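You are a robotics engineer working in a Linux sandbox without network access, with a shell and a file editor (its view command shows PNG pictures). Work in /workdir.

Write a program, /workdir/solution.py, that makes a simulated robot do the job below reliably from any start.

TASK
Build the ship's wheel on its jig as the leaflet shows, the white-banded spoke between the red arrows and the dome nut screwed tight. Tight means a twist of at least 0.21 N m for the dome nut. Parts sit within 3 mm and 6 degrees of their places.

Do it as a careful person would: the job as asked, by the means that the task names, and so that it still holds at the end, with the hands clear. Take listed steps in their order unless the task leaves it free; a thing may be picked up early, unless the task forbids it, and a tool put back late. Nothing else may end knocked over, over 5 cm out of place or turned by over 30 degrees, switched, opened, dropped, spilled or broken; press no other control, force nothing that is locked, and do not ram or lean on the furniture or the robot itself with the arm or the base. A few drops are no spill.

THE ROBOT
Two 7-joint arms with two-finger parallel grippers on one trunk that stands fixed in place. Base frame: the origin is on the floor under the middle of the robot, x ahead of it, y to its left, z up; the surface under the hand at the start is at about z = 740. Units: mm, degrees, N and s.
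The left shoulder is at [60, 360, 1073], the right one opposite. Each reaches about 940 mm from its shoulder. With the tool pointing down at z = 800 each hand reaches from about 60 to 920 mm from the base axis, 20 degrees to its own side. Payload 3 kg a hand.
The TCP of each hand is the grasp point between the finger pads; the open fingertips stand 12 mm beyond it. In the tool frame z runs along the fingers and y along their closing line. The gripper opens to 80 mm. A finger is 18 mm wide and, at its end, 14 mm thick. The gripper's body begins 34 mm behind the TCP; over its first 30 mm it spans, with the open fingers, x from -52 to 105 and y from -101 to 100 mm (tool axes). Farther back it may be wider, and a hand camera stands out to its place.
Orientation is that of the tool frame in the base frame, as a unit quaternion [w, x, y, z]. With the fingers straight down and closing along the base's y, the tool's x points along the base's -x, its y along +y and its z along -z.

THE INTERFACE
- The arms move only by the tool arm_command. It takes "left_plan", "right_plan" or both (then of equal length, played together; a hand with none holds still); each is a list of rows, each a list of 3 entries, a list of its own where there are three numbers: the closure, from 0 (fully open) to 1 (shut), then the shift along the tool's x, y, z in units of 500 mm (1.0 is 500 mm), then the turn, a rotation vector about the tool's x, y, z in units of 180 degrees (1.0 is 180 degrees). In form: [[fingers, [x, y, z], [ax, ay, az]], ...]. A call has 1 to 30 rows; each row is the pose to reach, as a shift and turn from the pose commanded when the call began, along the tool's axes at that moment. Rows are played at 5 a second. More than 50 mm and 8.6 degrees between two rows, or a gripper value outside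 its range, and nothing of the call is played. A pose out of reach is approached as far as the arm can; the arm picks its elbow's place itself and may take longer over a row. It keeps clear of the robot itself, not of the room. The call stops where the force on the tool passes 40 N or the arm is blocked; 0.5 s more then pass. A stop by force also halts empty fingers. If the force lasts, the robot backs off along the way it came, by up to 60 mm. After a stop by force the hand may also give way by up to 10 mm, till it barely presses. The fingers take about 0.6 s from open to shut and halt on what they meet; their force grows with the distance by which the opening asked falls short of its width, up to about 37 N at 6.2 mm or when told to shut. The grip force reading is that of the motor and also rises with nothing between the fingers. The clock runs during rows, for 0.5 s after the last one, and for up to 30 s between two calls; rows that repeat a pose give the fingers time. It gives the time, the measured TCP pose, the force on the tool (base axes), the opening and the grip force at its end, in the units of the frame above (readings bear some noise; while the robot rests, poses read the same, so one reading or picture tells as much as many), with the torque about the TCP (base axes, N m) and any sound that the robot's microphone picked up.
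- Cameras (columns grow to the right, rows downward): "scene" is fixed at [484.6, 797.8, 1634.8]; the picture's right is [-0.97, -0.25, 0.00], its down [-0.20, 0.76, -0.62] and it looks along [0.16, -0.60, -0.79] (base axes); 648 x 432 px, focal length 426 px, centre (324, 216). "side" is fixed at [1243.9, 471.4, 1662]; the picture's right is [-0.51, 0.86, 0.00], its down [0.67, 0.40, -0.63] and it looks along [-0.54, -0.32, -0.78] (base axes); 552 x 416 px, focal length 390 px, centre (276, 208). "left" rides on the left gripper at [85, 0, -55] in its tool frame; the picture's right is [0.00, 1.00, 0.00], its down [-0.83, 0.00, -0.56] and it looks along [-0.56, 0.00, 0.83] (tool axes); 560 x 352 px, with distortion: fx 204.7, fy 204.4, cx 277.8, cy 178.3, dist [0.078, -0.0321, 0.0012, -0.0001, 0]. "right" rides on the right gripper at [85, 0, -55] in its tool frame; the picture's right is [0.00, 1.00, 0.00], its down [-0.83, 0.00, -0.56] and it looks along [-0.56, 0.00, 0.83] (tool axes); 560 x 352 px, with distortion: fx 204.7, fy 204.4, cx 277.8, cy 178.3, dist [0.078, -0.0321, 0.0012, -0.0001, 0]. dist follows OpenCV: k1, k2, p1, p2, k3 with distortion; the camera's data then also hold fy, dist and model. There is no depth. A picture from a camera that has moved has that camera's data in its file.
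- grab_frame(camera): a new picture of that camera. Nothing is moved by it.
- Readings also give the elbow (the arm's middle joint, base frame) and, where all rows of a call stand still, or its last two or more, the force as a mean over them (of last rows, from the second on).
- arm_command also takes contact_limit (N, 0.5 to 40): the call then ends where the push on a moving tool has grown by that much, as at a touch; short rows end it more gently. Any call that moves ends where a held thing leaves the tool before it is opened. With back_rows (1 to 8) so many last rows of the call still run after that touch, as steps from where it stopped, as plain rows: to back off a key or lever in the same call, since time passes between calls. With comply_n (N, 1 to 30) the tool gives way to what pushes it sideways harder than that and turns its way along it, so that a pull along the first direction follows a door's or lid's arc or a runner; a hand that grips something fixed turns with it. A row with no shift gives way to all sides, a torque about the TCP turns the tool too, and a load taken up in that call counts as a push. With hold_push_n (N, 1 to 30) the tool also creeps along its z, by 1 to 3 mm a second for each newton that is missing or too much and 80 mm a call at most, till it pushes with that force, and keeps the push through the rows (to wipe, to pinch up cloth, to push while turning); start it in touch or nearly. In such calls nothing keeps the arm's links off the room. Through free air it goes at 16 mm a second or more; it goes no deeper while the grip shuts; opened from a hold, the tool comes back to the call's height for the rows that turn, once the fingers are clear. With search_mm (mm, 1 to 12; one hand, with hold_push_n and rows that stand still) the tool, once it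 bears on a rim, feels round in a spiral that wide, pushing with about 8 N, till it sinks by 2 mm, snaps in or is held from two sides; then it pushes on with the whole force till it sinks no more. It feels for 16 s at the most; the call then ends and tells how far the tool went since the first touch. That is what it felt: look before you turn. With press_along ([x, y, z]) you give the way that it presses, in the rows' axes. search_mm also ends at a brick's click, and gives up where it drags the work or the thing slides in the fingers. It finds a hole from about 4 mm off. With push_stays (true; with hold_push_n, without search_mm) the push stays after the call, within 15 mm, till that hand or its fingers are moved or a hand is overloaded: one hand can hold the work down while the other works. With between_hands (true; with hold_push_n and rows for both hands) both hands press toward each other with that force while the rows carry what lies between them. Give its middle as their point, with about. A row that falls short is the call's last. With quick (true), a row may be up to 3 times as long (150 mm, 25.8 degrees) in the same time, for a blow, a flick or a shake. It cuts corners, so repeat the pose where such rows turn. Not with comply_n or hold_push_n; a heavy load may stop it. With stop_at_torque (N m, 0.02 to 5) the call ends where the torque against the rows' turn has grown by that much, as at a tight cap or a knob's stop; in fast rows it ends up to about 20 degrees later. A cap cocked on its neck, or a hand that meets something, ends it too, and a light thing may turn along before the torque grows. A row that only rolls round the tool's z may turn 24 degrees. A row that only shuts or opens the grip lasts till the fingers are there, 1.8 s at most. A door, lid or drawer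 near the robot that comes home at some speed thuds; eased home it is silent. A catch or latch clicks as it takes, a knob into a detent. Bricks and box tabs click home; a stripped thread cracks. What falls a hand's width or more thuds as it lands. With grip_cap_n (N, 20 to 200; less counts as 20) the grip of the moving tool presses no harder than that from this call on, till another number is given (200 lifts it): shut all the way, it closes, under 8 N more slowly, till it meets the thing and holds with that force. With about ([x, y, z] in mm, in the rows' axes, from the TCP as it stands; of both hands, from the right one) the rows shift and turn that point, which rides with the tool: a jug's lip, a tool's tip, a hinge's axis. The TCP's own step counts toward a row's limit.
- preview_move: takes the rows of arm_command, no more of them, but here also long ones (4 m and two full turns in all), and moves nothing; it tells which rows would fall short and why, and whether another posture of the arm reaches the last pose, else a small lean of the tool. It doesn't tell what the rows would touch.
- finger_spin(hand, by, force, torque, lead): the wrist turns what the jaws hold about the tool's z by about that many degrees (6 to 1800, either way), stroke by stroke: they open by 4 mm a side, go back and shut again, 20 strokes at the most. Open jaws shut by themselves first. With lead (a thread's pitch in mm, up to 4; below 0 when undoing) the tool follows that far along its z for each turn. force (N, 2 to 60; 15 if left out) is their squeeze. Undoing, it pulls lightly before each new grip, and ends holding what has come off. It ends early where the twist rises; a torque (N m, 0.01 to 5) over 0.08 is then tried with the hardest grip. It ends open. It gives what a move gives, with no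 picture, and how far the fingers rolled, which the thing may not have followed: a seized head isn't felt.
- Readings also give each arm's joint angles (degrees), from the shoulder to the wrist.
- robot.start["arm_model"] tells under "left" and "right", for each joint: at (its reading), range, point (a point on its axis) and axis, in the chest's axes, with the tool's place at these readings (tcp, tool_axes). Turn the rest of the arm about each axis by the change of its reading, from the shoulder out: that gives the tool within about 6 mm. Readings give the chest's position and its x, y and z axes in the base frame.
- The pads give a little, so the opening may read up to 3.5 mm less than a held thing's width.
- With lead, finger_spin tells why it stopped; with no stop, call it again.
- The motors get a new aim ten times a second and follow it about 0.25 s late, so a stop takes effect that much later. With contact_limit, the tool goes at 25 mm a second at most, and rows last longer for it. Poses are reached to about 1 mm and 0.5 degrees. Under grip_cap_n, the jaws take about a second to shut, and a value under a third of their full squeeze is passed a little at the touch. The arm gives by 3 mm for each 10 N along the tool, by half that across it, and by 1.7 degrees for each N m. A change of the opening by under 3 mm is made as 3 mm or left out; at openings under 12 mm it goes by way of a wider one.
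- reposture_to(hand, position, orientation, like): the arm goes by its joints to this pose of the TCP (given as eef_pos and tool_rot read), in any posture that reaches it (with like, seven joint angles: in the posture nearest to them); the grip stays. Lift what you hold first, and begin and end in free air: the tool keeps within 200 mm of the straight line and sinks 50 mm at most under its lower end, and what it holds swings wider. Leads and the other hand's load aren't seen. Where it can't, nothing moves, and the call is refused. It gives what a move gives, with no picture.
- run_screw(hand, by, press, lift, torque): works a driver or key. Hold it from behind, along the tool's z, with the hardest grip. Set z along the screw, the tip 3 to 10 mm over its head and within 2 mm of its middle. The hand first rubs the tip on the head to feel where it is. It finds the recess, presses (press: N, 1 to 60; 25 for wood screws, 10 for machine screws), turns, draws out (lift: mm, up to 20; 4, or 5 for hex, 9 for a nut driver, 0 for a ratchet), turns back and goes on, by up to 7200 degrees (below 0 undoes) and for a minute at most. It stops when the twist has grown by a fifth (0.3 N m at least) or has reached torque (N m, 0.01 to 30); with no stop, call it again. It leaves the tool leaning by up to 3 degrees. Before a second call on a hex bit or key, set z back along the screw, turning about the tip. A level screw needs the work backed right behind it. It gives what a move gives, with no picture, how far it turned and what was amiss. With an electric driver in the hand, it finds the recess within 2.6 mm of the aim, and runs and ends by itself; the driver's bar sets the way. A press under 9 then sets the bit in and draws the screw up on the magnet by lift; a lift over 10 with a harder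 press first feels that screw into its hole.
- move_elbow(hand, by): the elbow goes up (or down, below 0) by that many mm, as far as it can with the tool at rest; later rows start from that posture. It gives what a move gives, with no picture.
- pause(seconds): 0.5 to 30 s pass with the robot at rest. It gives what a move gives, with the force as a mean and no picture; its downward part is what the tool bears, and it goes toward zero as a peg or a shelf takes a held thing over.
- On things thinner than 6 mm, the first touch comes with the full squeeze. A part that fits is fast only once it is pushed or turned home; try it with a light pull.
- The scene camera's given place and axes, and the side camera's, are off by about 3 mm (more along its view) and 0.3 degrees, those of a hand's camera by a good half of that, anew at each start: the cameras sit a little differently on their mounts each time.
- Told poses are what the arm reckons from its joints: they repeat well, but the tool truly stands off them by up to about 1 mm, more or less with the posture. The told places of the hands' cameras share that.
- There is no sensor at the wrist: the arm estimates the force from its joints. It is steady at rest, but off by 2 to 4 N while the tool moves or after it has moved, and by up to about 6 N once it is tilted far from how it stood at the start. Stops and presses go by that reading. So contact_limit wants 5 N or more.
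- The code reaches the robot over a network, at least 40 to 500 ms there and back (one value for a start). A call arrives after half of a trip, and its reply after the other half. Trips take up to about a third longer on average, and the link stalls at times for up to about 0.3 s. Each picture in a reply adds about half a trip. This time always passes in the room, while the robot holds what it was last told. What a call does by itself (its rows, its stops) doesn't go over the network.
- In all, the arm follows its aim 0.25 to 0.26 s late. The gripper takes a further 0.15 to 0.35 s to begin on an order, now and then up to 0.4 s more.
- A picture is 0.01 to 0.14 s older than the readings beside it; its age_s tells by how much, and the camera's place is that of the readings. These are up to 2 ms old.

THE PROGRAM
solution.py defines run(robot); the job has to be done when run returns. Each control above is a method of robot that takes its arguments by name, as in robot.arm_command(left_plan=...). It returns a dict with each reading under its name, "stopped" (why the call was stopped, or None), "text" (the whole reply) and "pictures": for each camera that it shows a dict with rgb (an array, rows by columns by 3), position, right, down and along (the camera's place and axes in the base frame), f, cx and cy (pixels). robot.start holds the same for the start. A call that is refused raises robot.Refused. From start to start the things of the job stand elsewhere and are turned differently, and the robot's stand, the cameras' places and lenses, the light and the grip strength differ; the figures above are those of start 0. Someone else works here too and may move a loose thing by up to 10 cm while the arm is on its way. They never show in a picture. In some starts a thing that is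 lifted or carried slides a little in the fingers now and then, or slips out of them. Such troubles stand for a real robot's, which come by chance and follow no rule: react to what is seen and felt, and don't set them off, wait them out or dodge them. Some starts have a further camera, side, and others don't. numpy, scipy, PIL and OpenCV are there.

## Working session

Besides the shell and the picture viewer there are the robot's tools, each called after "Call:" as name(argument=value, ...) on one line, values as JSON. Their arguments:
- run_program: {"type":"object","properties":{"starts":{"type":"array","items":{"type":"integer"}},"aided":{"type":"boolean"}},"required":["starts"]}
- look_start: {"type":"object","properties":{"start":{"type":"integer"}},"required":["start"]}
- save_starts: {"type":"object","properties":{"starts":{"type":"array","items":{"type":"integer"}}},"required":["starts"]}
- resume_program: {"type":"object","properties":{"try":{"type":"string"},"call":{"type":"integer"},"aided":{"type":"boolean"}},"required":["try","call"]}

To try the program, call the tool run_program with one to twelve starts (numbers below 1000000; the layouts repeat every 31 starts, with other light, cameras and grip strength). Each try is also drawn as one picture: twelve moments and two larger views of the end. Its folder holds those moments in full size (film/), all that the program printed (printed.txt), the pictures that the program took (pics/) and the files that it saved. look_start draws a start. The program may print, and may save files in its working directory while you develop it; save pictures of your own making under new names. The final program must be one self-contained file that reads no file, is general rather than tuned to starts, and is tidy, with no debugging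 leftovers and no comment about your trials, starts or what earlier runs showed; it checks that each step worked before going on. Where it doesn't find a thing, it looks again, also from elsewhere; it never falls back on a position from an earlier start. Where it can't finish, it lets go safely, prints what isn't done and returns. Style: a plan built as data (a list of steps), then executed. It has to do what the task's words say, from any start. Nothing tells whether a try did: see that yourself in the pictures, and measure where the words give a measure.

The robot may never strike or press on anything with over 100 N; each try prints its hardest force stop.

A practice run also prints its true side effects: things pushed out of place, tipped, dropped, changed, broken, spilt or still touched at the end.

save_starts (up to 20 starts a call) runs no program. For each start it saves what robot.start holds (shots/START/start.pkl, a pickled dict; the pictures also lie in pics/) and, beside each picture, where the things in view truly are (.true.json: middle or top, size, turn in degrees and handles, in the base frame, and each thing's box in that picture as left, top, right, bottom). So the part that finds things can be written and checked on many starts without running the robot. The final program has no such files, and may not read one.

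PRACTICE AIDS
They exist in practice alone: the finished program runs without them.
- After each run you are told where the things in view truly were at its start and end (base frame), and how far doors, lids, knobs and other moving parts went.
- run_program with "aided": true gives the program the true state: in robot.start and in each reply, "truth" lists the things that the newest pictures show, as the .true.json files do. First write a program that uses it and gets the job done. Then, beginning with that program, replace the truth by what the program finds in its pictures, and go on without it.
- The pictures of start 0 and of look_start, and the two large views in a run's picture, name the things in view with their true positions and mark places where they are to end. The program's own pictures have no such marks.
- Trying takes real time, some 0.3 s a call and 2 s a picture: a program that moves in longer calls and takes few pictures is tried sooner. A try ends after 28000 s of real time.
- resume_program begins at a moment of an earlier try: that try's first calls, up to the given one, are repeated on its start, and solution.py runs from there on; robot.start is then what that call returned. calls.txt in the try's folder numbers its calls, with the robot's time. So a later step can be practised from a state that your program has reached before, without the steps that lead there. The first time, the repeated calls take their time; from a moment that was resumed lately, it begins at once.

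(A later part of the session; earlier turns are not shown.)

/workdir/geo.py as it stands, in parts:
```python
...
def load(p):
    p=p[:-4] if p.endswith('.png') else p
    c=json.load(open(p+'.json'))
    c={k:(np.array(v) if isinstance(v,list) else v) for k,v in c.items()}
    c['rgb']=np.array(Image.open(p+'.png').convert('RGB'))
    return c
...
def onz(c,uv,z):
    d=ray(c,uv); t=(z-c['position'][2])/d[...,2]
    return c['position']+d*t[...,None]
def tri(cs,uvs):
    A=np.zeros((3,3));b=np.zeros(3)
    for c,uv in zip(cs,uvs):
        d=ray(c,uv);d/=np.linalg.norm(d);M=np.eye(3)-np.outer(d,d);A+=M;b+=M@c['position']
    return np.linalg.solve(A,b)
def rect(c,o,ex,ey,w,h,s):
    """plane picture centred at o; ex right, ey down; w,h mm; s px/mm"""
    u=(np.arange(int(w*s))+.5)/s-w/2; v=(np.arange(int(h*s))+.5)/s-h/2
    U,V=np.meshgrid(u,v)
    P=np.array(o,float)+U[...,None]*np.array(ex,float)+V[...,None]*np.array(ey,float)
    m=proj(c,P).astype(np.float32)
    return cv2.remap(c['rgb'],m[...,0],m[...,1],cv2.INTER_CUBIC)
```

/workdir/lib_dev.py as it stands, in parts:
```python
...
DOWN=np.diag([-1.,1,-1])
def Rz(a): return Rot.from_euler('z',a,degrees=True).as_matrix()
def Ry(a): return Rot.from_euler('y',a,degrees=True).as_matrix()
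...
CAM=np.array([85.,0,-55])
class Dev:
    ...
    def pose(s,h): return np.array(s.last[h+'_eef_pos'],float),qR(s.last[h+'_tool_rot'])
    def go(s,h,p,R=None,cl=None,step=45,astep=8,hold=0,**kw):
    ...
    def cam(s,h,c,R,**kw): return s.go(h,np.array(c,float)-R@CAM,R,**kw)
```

View /workdir/v/a.png

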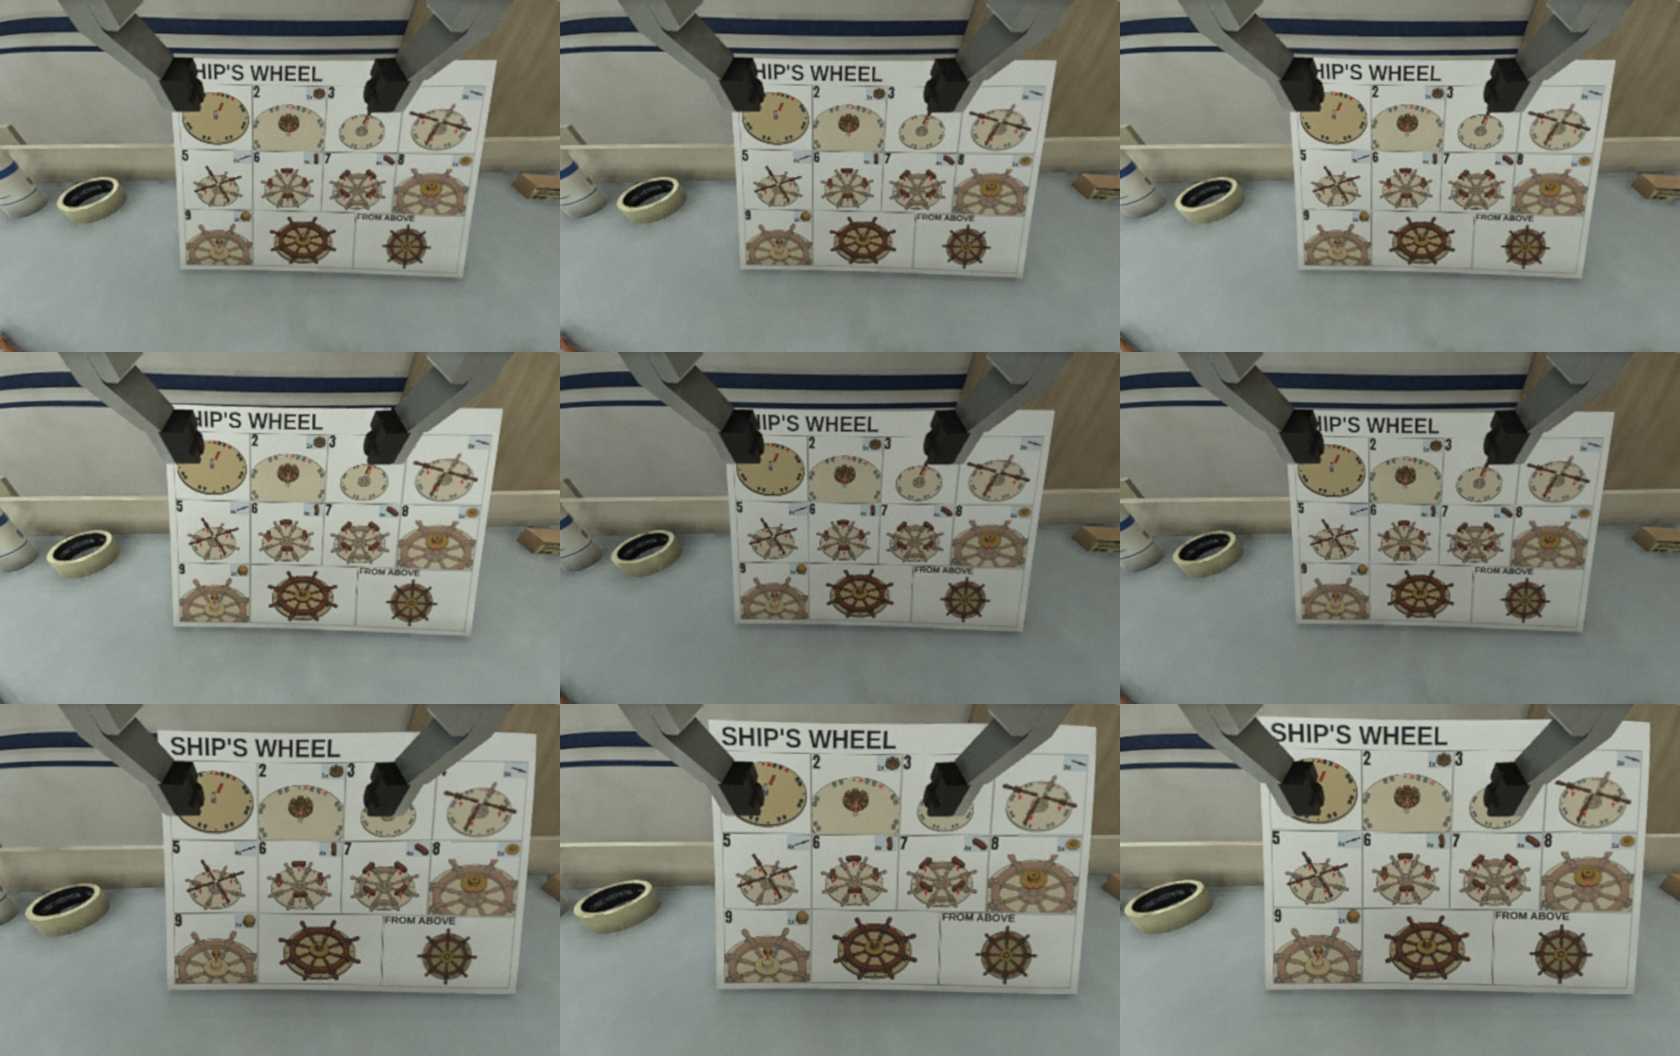

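```bash
cd /workdir; cat > mont.py <<'E'
import sys
from PIL import Image, ImageDraw
dst=sys.argv[1]; cols=int(sys.argv[2]); s=float(sys.argv[3]); crop=[int(a) for a in sys.argv[4].split(',')] if sys.argv[4]!='-' else None
fs=sys.argv[5:]
ims=[]
for f in fs:
    im=Image.open(f).convert('RGB')
    if crop: im=im.crop(crop)
    im=im.resize((int(im.width*s),int(im.height*s)),Image.LANCZOS)
    ImageDraw.Draw(im).text((3,3),f.split('/')[-1][:-4],fill=(255,255,0))
    ims.append(im)
w=max(i.width for i in ims);h=max(i.height for i in ims)
W=Image.new('RGB',(w*cols,h*((len(ims)+cols-1)//cols)))
for i,im in enumerate(ims): W.paste(im,(w*(i%cols),h*(i//cols)))
W.save(dst)
E
P=runs/004_start0/pics; python3 mont.py v/a.png 3 1.6 100,0,460,300 $P/026_left.png $P/030_left.png $P/033_left.png $P/035_left.png $P/040_left.png $P/046_right.png $P/048_right.png $P/054_right.png $P/059_right.png
```

```text
(no output)
```

View /workdir/v/a.png

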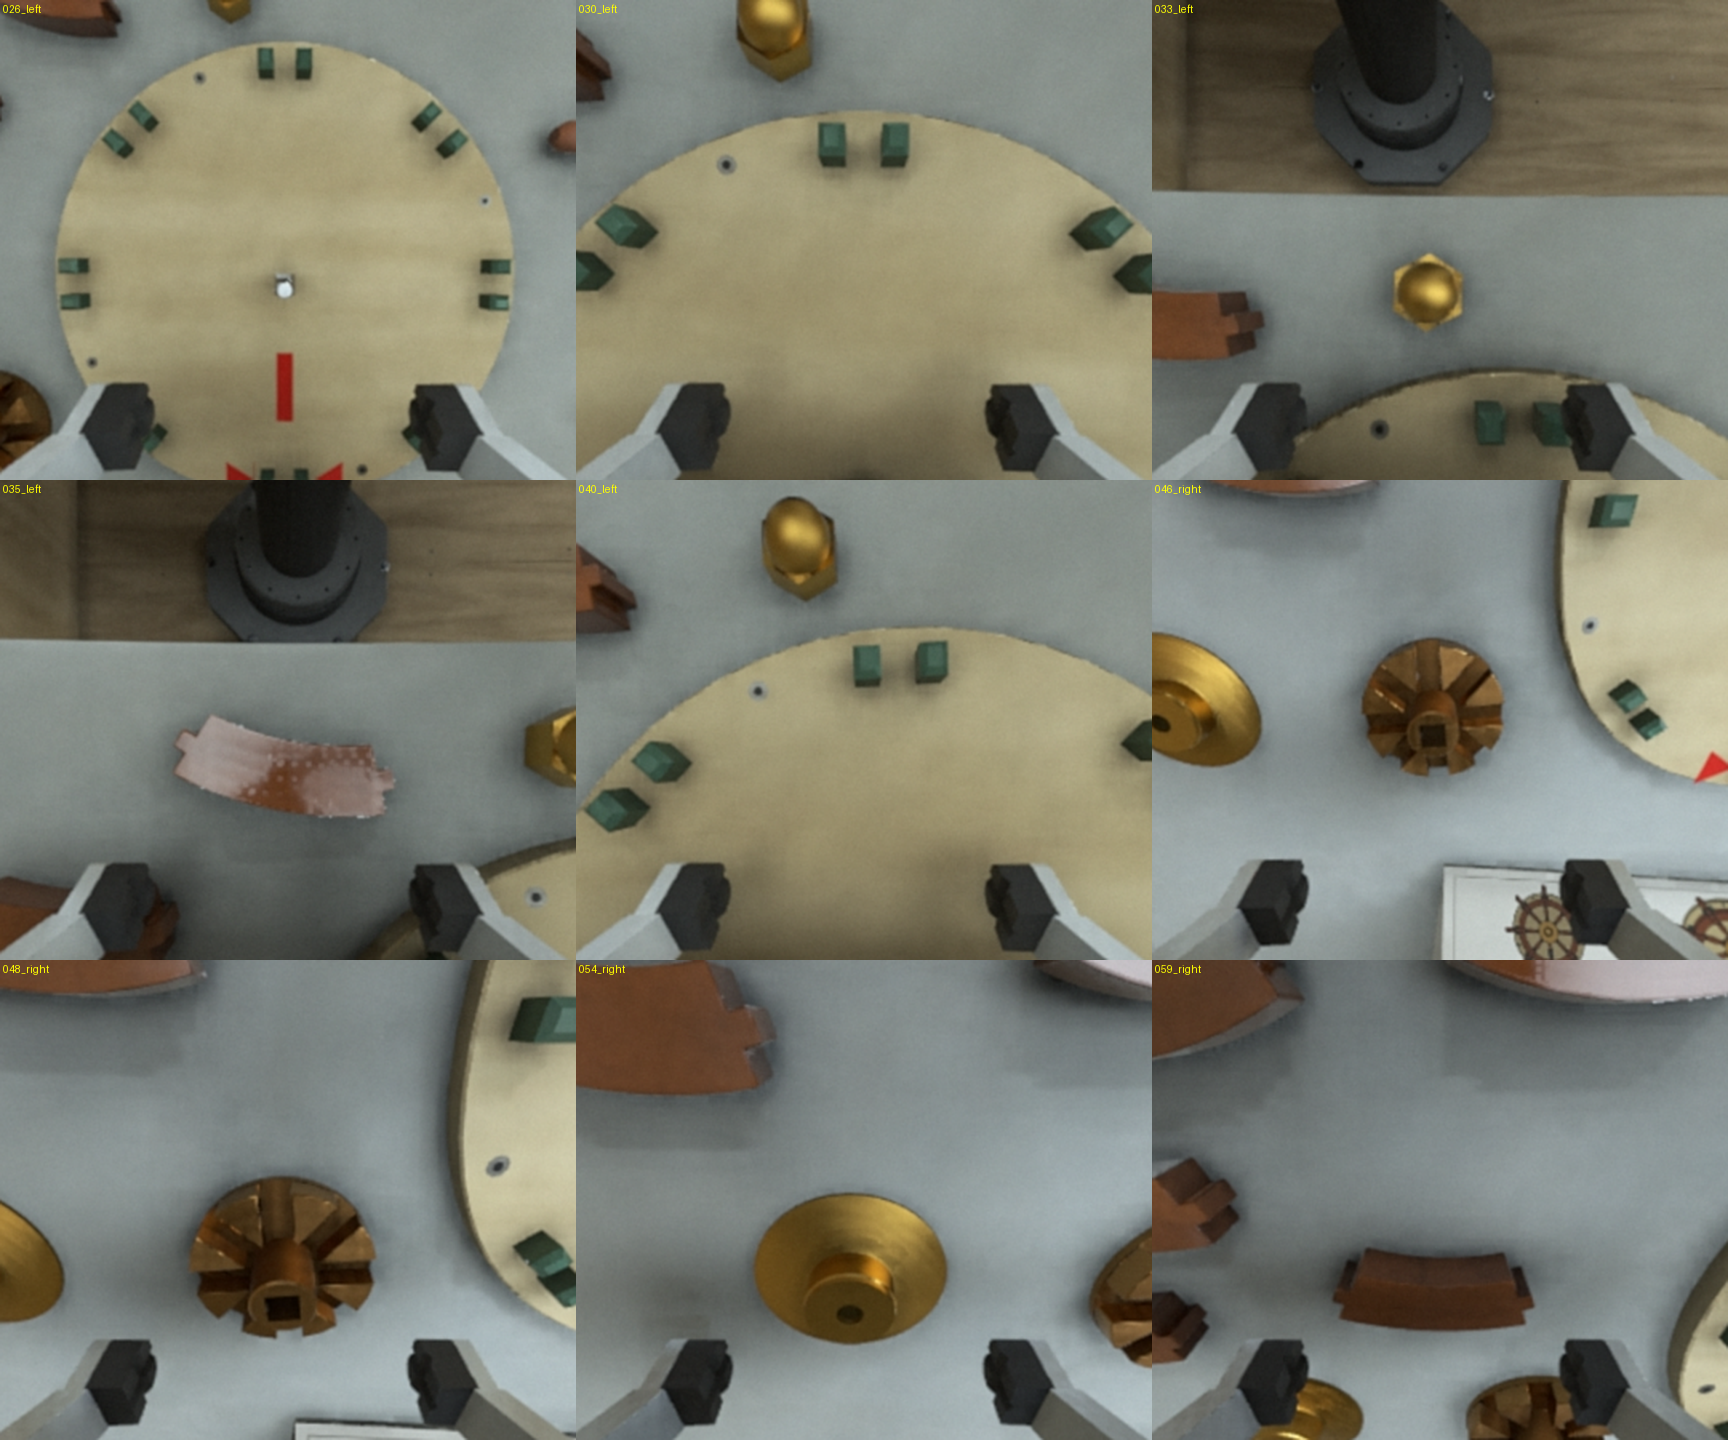

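```bash
cd /workdir; python3 mont.py v/a.png 2 1.5 - shots/5/pics/000_scene.png shots/5/pics/000_side.png shots/5/pics/000_left.png shots/5/pics/000_right.png; cat shots/5/pics/000_left.true.json | python3 -c "
import json,sys
for t in json.load(sys.stdin)['things']: print(t['name'],t['centre'],t['yaw'])"
```

```text
wheel hub [613.0, -122.0, 758.0] 30.0
wheel spoke [530.0, 464.0, 751.0] 90.0
rim segment [291.0, -126.0, 750.0] 0.0
wheel spoke [397.0, 422.0, 751.0] -92.0
rim segment [303.0, -250.0, 750.0] -175.0
king spoke [439.0, 464.0, 751.0] 90.0
rim segment [412.0, -104.0, 750.0] 152.0
wheel spoke [615.0, 501.0, 751.0] 90.0
rim segment [374.0, -218.0, 750.0] -9.0
wheel spoke [304.0, 462.0, 751.0] -90.0
rim segment [402.0, -349.0, 750.0] -61.0
wheel spoke [490.0, 456.0, 751.0] -90.0
rim segment [461.0, -247.0, 750.0] 41.0
wheel spoke [570.0, 424.0, 751.0] -88.0
rim segment [514.0, -110.0, 750.0] -13.0
wheel spoke [347.0, 468.0, 751.0] 92.0
```

View /workdir/v/a.png

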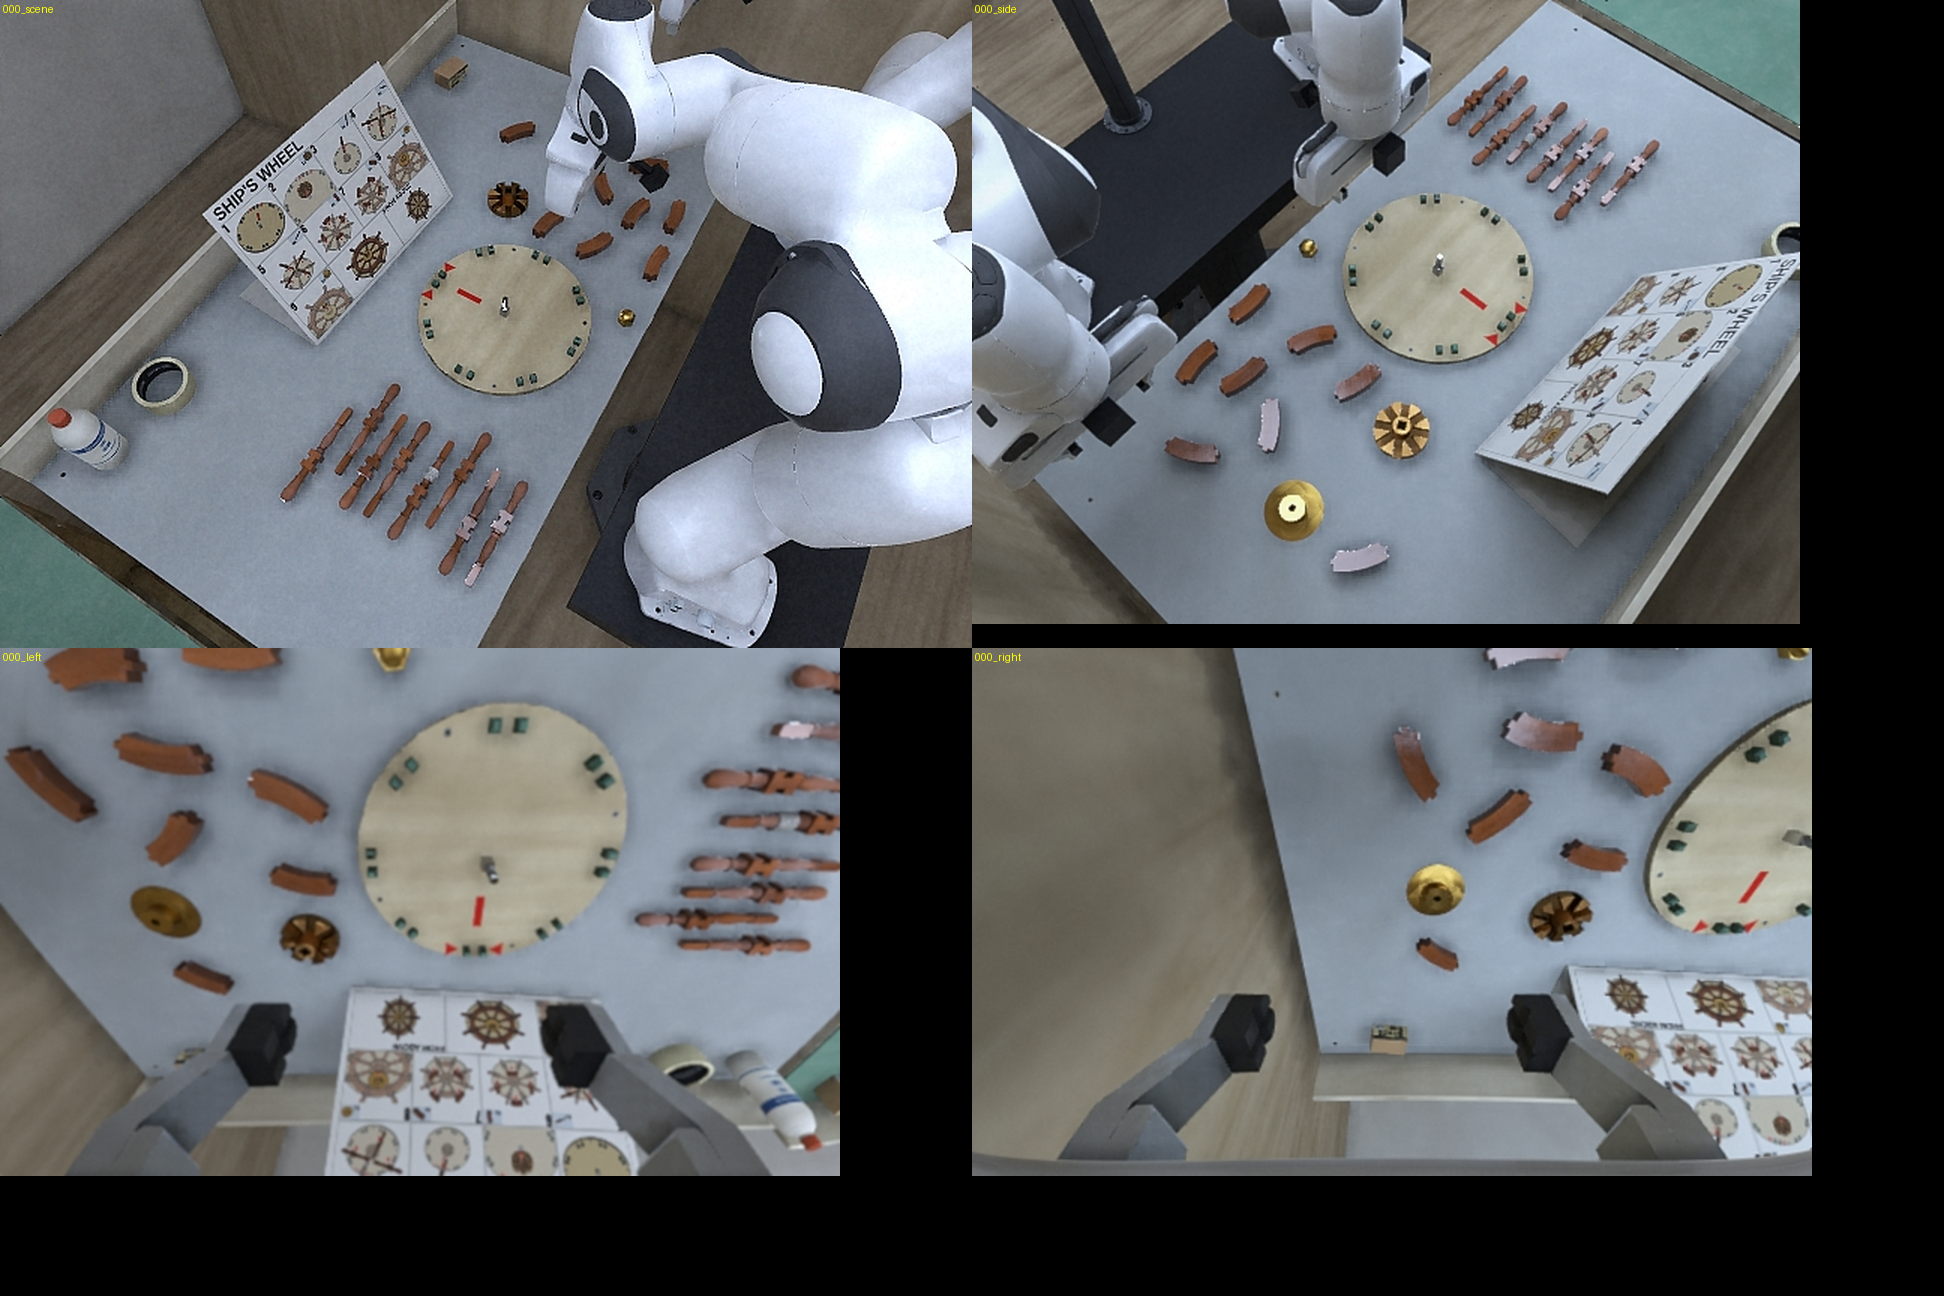

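```bash
cd /workdir; python3 - <<'E'
from geo import *
sc=load('shots/5/pics/000_scene');l=load('shots/5/pics/000_left');sd=load('shots/5/pics/000_side')
S=lambda x,y:np.array((x,y))/1.5
T=lambda x,y:np.array((x-972,y))/1.5
for uv in [(317,344),(453,196)]: print(onz(sc,S(*uv),742))
print(tri([sc,sd],[S(203,211),T(1799,254)]))
print(tri([sc,sd],[S(378,62),T(1607,493)]))
print('post',tri([sc,sd],[S(505,299),T(1439,262)]),onz(sc,S(505,316),752), 'nut',tri([sc,sd],[S(626,317),T(1308,247)]),'cap',onz(sd,T(1294,511),742), 'red',tri([sc,sd],[S(469,296),T(1473,299)]))
E
```

```text
[749.49987345 337.93070983 742.        ]
[721.63711851 -77.93398539 742.        ]
[ 893.75380853  324.28357226 1000.73902606]
[ 869.99455629  -87.27263943 1000.13187877]
post [492.40406034 113.57871332 790.14143191] [485.9287176  123.83960449 752.        ] nut [295.73097915  12.05212821 747.33386747] cap [ 576.79763255 -313.90665148  742.        ] red [565.0863791  117.00722826 747.65232935]
```

```bash
cd /workdir; cat lib_dev.py > solution.py; cat >> solution.py <<'E'
AL=np.array([-0.5618,0,0.8273])
def run(robot):
    D=Dev(robot)
    def shot(h,tag):
        r=robot.grab_frame(camera=h); print('SHOT',tag)
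    bl=np.array([749.5,338,742]);br=np.array([721.6,-78,742]);tl=np.array([894.,324,1000]);tr=np.array([870.,-87,1000])
    n=np.cross(br-bl,tl-bl);n/=np.linalg.norm(n)
    if n[2]<0:n=-n
    R=Rz(-3.6)@Ry(-26)@DOWN
    for v in (0.80,0.52,0.24):
        for u in ((0.14,0.38,0.62,0.86) if v!=0.52 else (0.86,0.62,0.38,0.14)):
            c=(bl*(1-u)+br*u)*(1-v)+(tl*(1-u)+tr*u)*v
            r=D.cam('left',c+n*128,R)
            shot('left','leaf')
    D.go('left',[500,118,950],DOWN)
    def orbit(h,t,dist,views,tag):
        for yaw,tilt in views:
            R=Rz(yaw)@Ry(tilt)@DOWN
            p=np.array(t,float)-R@AL*dist-R@CAM
            p0,R0=D.pose(h)
            D.go(h,[p0[0],p0[1],max(p0[2],850)])
            if abs(yaw-orbit.y[h])>120:
                D.go(h,[p[0],p[1],max(p[2],850)],Rz((yaw+orbit.y[h])/2)@DOWN)
            orbit.y[h]=yaw
            D.go(h,[p[0],p[1],max(p[2],850)],R)
            D.go(h,p,R,hold=2); shot(h,(tag,yaw,tilt))
    orbit.y={'left':0,'right':0}
    orbit('left',[490,117,770],125,[(0,0),(0,-28),(-90,-28),(0,28)],'post')
    orbit('left',[490,117,750],260,[(0,34),(0,10),(-90,10),(-180,10)],'jig')
    orbit('left',[630,117,755],125,[(0,0),(0,-28),(0,25)],'pegs')
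    orbit('left',[296,12,755],125,[(0,34),(0,0),(-180,-10),(-90,-25)],'nut')
    orbit('left',[439,464,751],125,[(0,0),(0,34),(0,20),(-90,0),(-180,0),(90,0)],'king')
    orbit('left',[304,462,751],125,[(0,0),(0,-25),(0,20)],'spoke')
    orbit('left',[615,501,751],125,[(-180,0),(-180,-28),(0,20)],'spoke')
    D.go('left',[500,450,950],DOWN)
    orbit('right',[613,-122,758],130,[(0,0),(0,34),(0,20),(0,-25),(90,0),(-90,0),(-180,0)],'hub')
    orbit('right',[577,-314,752],130,[(0,0),(0,34),(0,20),(0,-25),(90,-25)],'cap')
    orbit('right',[514,-110,750],125,[(-13,0),(-13,34),(-13,20),(-13,-25),(77,0),(77,-25),(-103,0)],'seg')
    D.go('right',[500,-350,950],DOWN)
E
```

```text
(no output)
```

Call:
run_program(starts=[5], aided=true)

```text
start 5: the program ran to its end; ended at 243 s after 219 calls; force stops 0; side effects: none; picture: runs/005_start5/film.png
truly, at the start (base frame, mm): wheel hub middle [613.0, -122.0, 758.0], turned 30.0 degrees; wheel spoke middle [530.0, 464.0, 751.0], turned 90.0 degrees; rim segment middle [291.0, -126.0, 750.0], turned 0.0 degrees; wheel spoke middle [397.0, 422.0, 751.0], turned -92.0 degrees; rim segment middle [303.0, -250.0, 750.0], turned -175.0 degrees; king spoke middle [439.0, 464.0, 751.0], turned 90.0 degrees; rim segment middle [412.0, -104.0, 750.0], turned 152.0 degrees; wheel spoke middle [615.0, 501.0, 751.0], turned 90.0 degrees; rim segment middle [374.0, -218.0, 750.0], turned -9.0 degrees; wheel spoke middle [304.0, 462.0, 751.0], turned -90.0 degrees; rim segment middle [402.0, -349.0, 750.0], turned -61.0 degrees; wheel spoke middle [490.0, 456.0, 751.0], turned -90.0 degrees; rim segment middle [461.0, -247.0, 750.0], turned 41.0 degrees; wheel spoke middle [570.0, 424.0, 751.0], turned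 -88.0 degrees; rim segment middle [514.0, -110.0, 750.0], turned -13.0 degrees; wheel spoke middle [347.0, 468.0, 751.0], turned 92.0 degrees
truly, at the end (base frame, mm): wheel hub middle [613.0, -122.0, 758.0], turned 30.0 degrees; wheel spoke middle [530.0, 464.0, 751.0], turned 90.0 degrees; rim segment middle [291.0, -126.0, 750.0], turned 0.0 degrees; wheel spoke middle [397.0, 422.0, 751.0], turned -92.0 degrees; rim segment middle [303.0, -250.0, 750.0], turned -175.0 degrees; king spoke middle [439.0, 464.0, 751.0], turned 90.0 degrees; rim segment middle [412.0, -104.0, 750.0], turned 152.0 degrees; wheel spoke middle [615.0, 501.0, 751.0], turned 90.0 degrees; rim segment middle [374.0, -218.0, 750.0], turned -9.0 degrees; wheel spoke middle [304.0, 462.0, 751.0], turned -90.0 degrees; rim segment middle [402.0, -349.0, 750.0], turned -61.0 degrees; wheel spoke middle [490.0, 456.0, 751.0], turned -90.0 degrees; rim segment middle [461.0, -247.0, 750.0], turned 41.0 degrees; wheel spoke middle [570.0, 424.0, 751.0], turned -88.0 degrees; rim segment middle [514.0, -110.0, 750.0], turned -13.0 degrees; wheel spoke middle [347.0, 468.0, 751.0], turned 92.0 degrees
0.6 -0.1  0.3] 0.2 F [-1.6, 0.8, -0.2] gap 80.1 J [76.0, 73.1, -77.0, 98.0, 71.9, 109.3, -5.0] []
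right t 213.6 at [ 543.7 -116.7  850.3] err [0.  0.1 0.3] 0.2 F [-0.6, 0.6, 0.1] gap 80.1 J [88.0, 74.9, -81.5, 109.9, 76.0, 97.1, -6.5] []
right t 215.1 at [ 543.9 -117.4  790.3] err [ 0.2 -0.6 -0.1] 0.5 F [-0.3, -0.2, 0.4] gap 80.1 J [86.6, 78.5, -76.1, 109.3, 80.8, 92.8, -6.8] []
SHOT ('seg', -13, 20)
right t 216.5 at [ 544.4 -117.4  850.1] err [0.5 0.  0.1] 0.2 F [0.2, 0.3, -0.4] gap 80.1 J [88.3, 75.0, -81.6, 110.3, 76.2, 96.7, -6.1] []
right t 218.5 at [ 506.5 -108.4  849.8] err [-0.6  0.  -0.2] 0.4 F [0.4, 0.1, 0.7] gap 80.1 J [121.3, 82.5, -78.0, 136.9, 95.1, 51.7, -3.2] []
right t 220.0 at [ 507.4 -108.9  800.2] err [ 0.3 -0.5  0.1] 0.4 F [0.1, 1.2, 0.8] gap 80.1 J [117.8, 81.4, -70.5, 134.2, 99.4, 45.5, -4.1] []
SHOT ('seg', -13, -25)
right t 221.4 at [ 507.3 -108.1  850.2] err [-0.1  0.8  0.2] 0.0 F [0.3, 0.0, 0.3] gap 80.1 J [120.3, 78.6, -77.0, 136.7, 92.8, 48.3, -2.8] []
right t 224.4 at [517.  -96.4 850. ] err [-0.3 -0.8  0. ] 0.2 F [0.3, -0.6, 0.8] gap 80.1 J [105.8, 69.9, -80.1, 125.5, 78.4, 70.5, -92.9] []
right t 225.9 at [518.  -95.  798.6] err [0.7 0.6 0.2] 0.2 F [0.1, 1.0, -0.2] gap 80.1 J [103.1, 72.6, -73.8, 124.0, 83.6, 67.0, -93.9] []
SHOT ('seg', 77, 0)
right t 227.3 at [518.  -95.6 849.6] err [ 0.  -0.6 -0.4] 0.2 F [0.3, 1.1, 0.5] gap 80.1 J [105.7, 69.7, -80.0, 125.4, 78.5, 70.2, -92.7] []
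right t 228.8 at [ 512.3 -116.2  850.6] err [-0.1  0.7  0.6] 0.5 F [0.7, 1.5, 1.5] gap 80.1 J [102.5, 58.4, -78.5, 136.3, 100.5, 68.8, -115.1] []
right t 230.3 at [ 512.6 -117.5  799.3] err [ 0.2 -0.6 -0.8] 0.2 F [0.3, -0.2, 1.5] gap 80.1 J [98.4, 62.3, -71.2, 134.4, 106.9, 67.5, -117.8] []
SHOT ('seg', 77, -25)
right t 231.6 at [ 512.5 -117.1  850.7] err [-0.1  0.4  0.7] 0.2 F [2.1, -0.1, 0.2] gap 80.1 J [102.8, 58.8, -78.7, 136.3, 100.3, 68.7, -114.5] []
right t 234.8 at [ 510.9 -124.8  850. ] err [ 0.2 -0.4  0. ] 0.3 F [0.1, -0.2, -0.4] gap 80.1 J [105.6, 67.6, -80.1, 129.1, 77.6, 68.8, -5.9] []
right t 237.9 at [ 510.8 -124.2  849.9] err [ 0.1  0.2 -0.1] 0.1 F [-0.4, 0.8, -0.7] gap 80.1 J [106.6, 72.8, -82.1, 129.0, 81.1, 73.3, 83.1] []
right t 239.4 at [ 510.2 -124.5  797.7] err [-0.5 -0.1 -0.7] 0.4 F [0.2, 0.7, -0.9] gap 80.1 J [104.3, 75.4, -75.6, 127.8, 86.8, 69.9, 81.6] []
SHOT ('seg', -103, 0)
right t 243.0 at [ 499.4 -350.5  949.4] err [-0.6 -0.5 -0.6] 0.7 F [-0.8, 0.3, -0.5] gap 80.1 J [96.1, 60.6, -98.8, 141.7, 65.2, 72.7, -44.0] []
```

```bash
cd /workdir; python3 - <<'E'
from geo import *
import glob,re
fs=[f for f in sorted(glob.glob('runs/005_start5/pics/*.png')) if '/000' not in f]
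tags=[l[5:].strip() for l in open('runs/005_start5/printed.txt') if l.startswith('SHOT')]
print(len(fs),len(tags))
print('; '.join(f.split('/')[-1][:3]+t for f,t in zip(fs,tags)))
bl=np.array([749.5,338,742]);br=np.array([721.6,-78,742]);tl=np.array([894.,324,1000]);tr=np.array([870.,-87,1000])
ex=br-bl;ex/=np.linalg.norm(ex);ey=bl-tl;ey-=ex*(ex@ey);ey/=np.linalg.norm(ey)
W=Image.new('RGB',(480*4,440*3));k=0
for r,v in enumerate((0.75,0.47,0.17)):
    for u in ((0,1,2,3) if r!=1 else (3,2,1,0)):
        uu=(0.14,0.38,0.62,0.86)[u]
        c=(bl*(1-uu)+br*uu)*(1-v)+(tl*(1-uu)+tr*uu)*v
        W.paste(Image.fromarray(rect(load(fs[k]),c,ex,ey,120,110,4)),(480*u,440*r));k+=1
W.save('v/a.png')
E
```

```text
58 58
002leaf; 005leaf; 007leaf; 009leaf; 011leaf; 014leaf; 016leaf; 018leaf; 021leaf; 023leaf; 025leaf; 027leaf; 033('post', 0, 0); 038('post', 0, -28); 043('post', -90, -28); 047('post', 0, 28); 052('jig', 0, 34); 057('jig', 0, 10); 061('jig', -90, 10); 066('jig', -180, 10); 071('pegs', 0, 0); 076('pegs', 0, -28); 081('pegs', 0, 25); 085('nut', 0, 34); 090('nut', 0, 0); 096('nut', -180, -10); 101('nut', -90, -25); 106('king', 0, 0); 110('king', 0, 34); 115('king', 0, 20); 120('king', -90, 0); 125('king', -180, 0); 131('king', 90, 0); 136('spoke', 0, 0); 140('spoke', 0, -25); 145('spoke', 0, 20); 150('spoke', -180, 0); 155('spoke', -180, -28); 160('spoke', 0, 20); 166('hub', 0, 0); 171('hub', 0, 34); 175('hub', 0, 20); 180('hub', 0, -25); 184('hub', 90, 0); 190('hub', -90, 0); 195('hub', -180, 0); 200('cap', 0, 0); 205('cap', 0, 34); 209('cap', 0, 20); 214('cap', 0, -25); 218('cap', 90, -25); 223('seg', -13, 0); 227('seg', -13, 34); 231('seg', -13, 20); 236('seg', -13, -25); 240('seg', 77, 0); 245('seg', 77, -25); 250('seg', -103, 0)
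```

View /workdir/v/a.png

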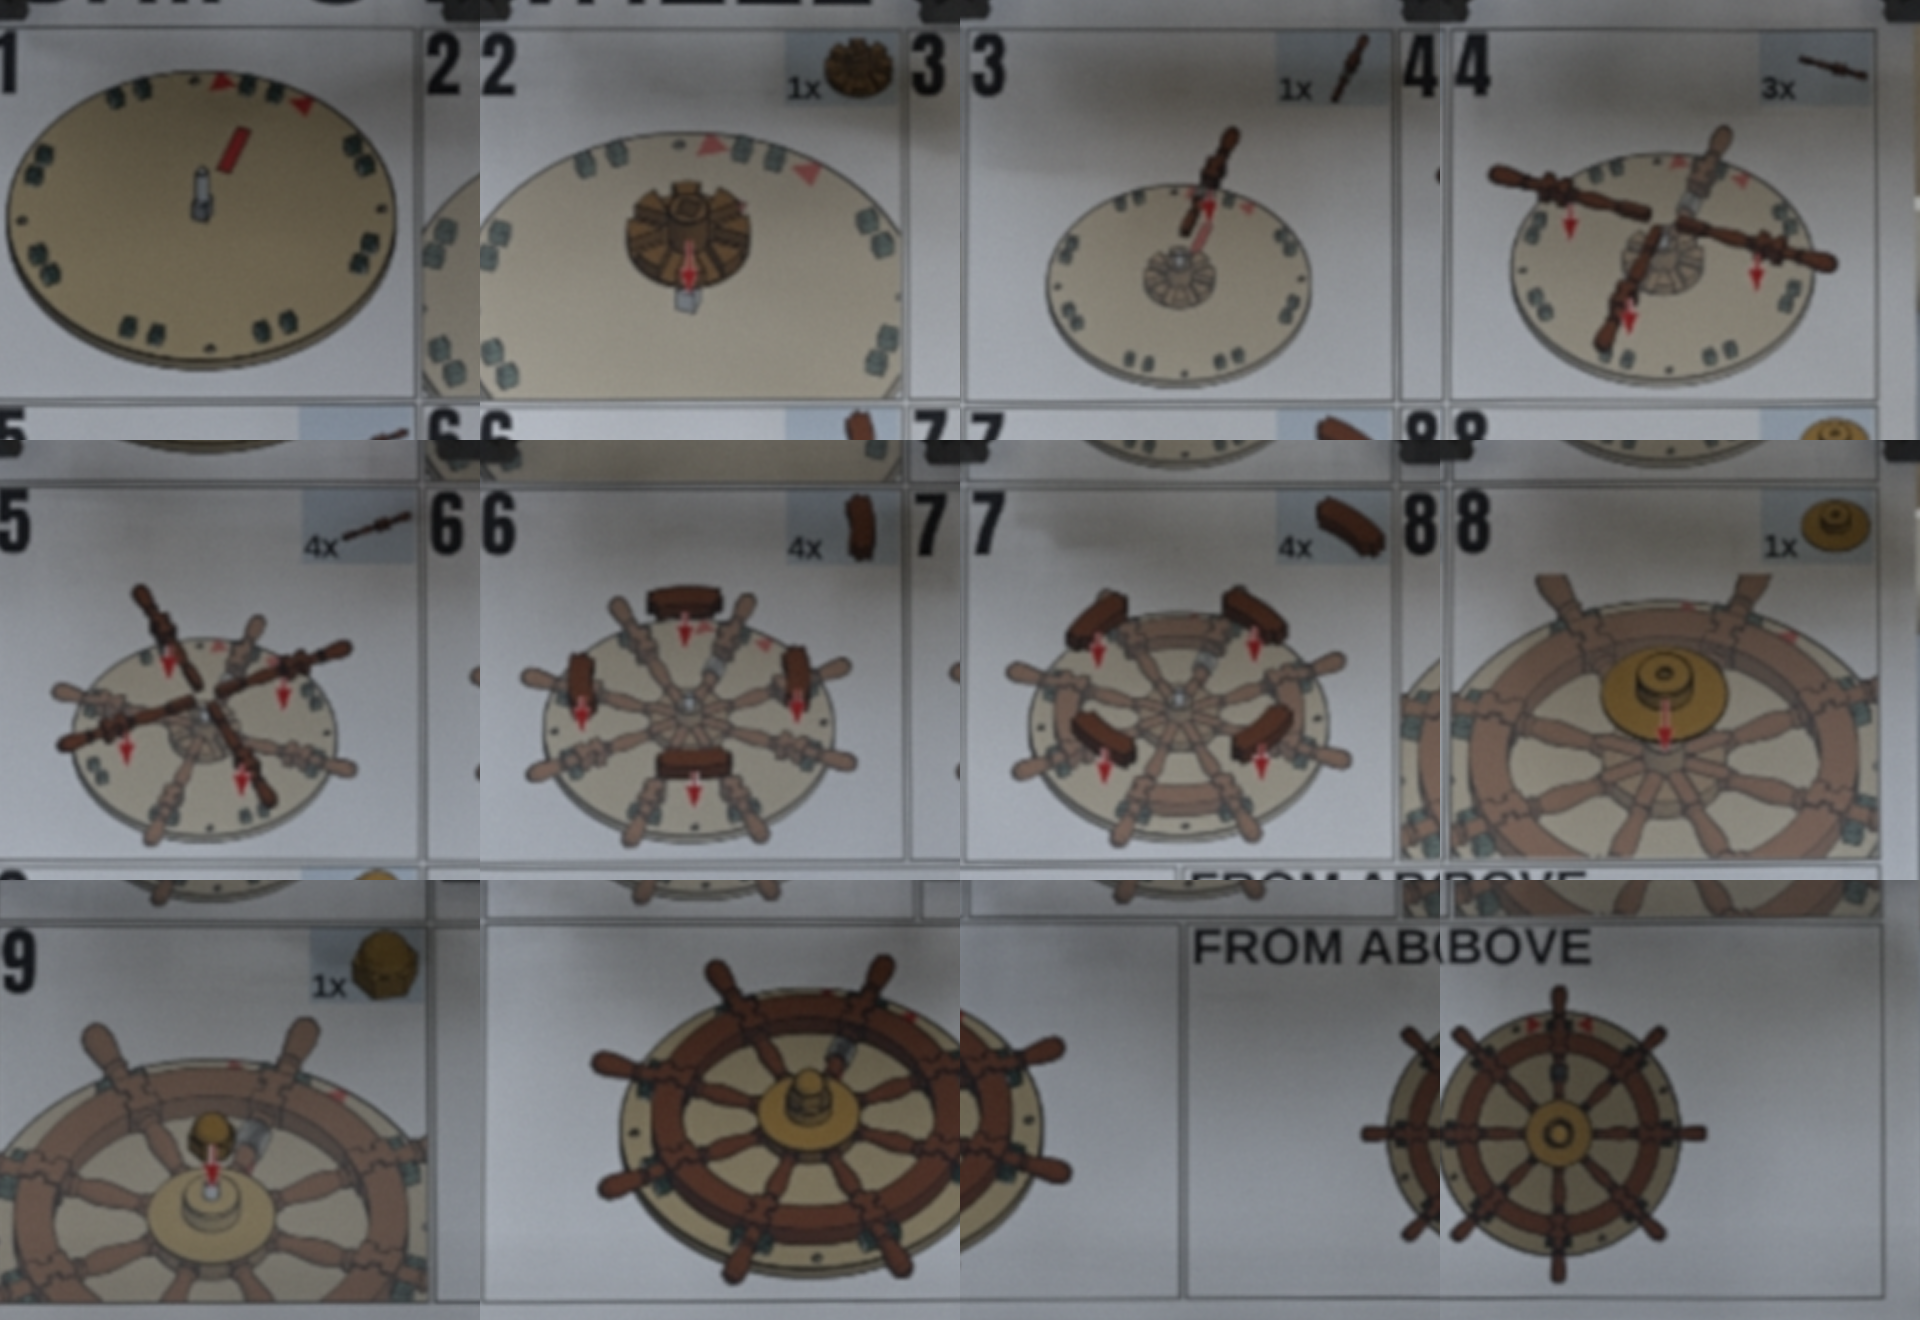

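```bash
cd /workdir; P=runs/005_start5/pics; python3 mont.py v/a.png 4 3 200,100,360,250 $P/033_left.png $P/038_left.png $P/043_left.png $P/047_left.png $P/071_left.png $P/076_left.png $P/081_left.png $P/085_left.png $P/090_left.png $P/096_left.png $P/101_left.png $P/214_right.png;  python3 mont.py v/b.png 2 2.6 100,130,460,230 $P/{106,110,115,125,136,140,145,150,155,160}_left.png
```

```text
(no output)
```

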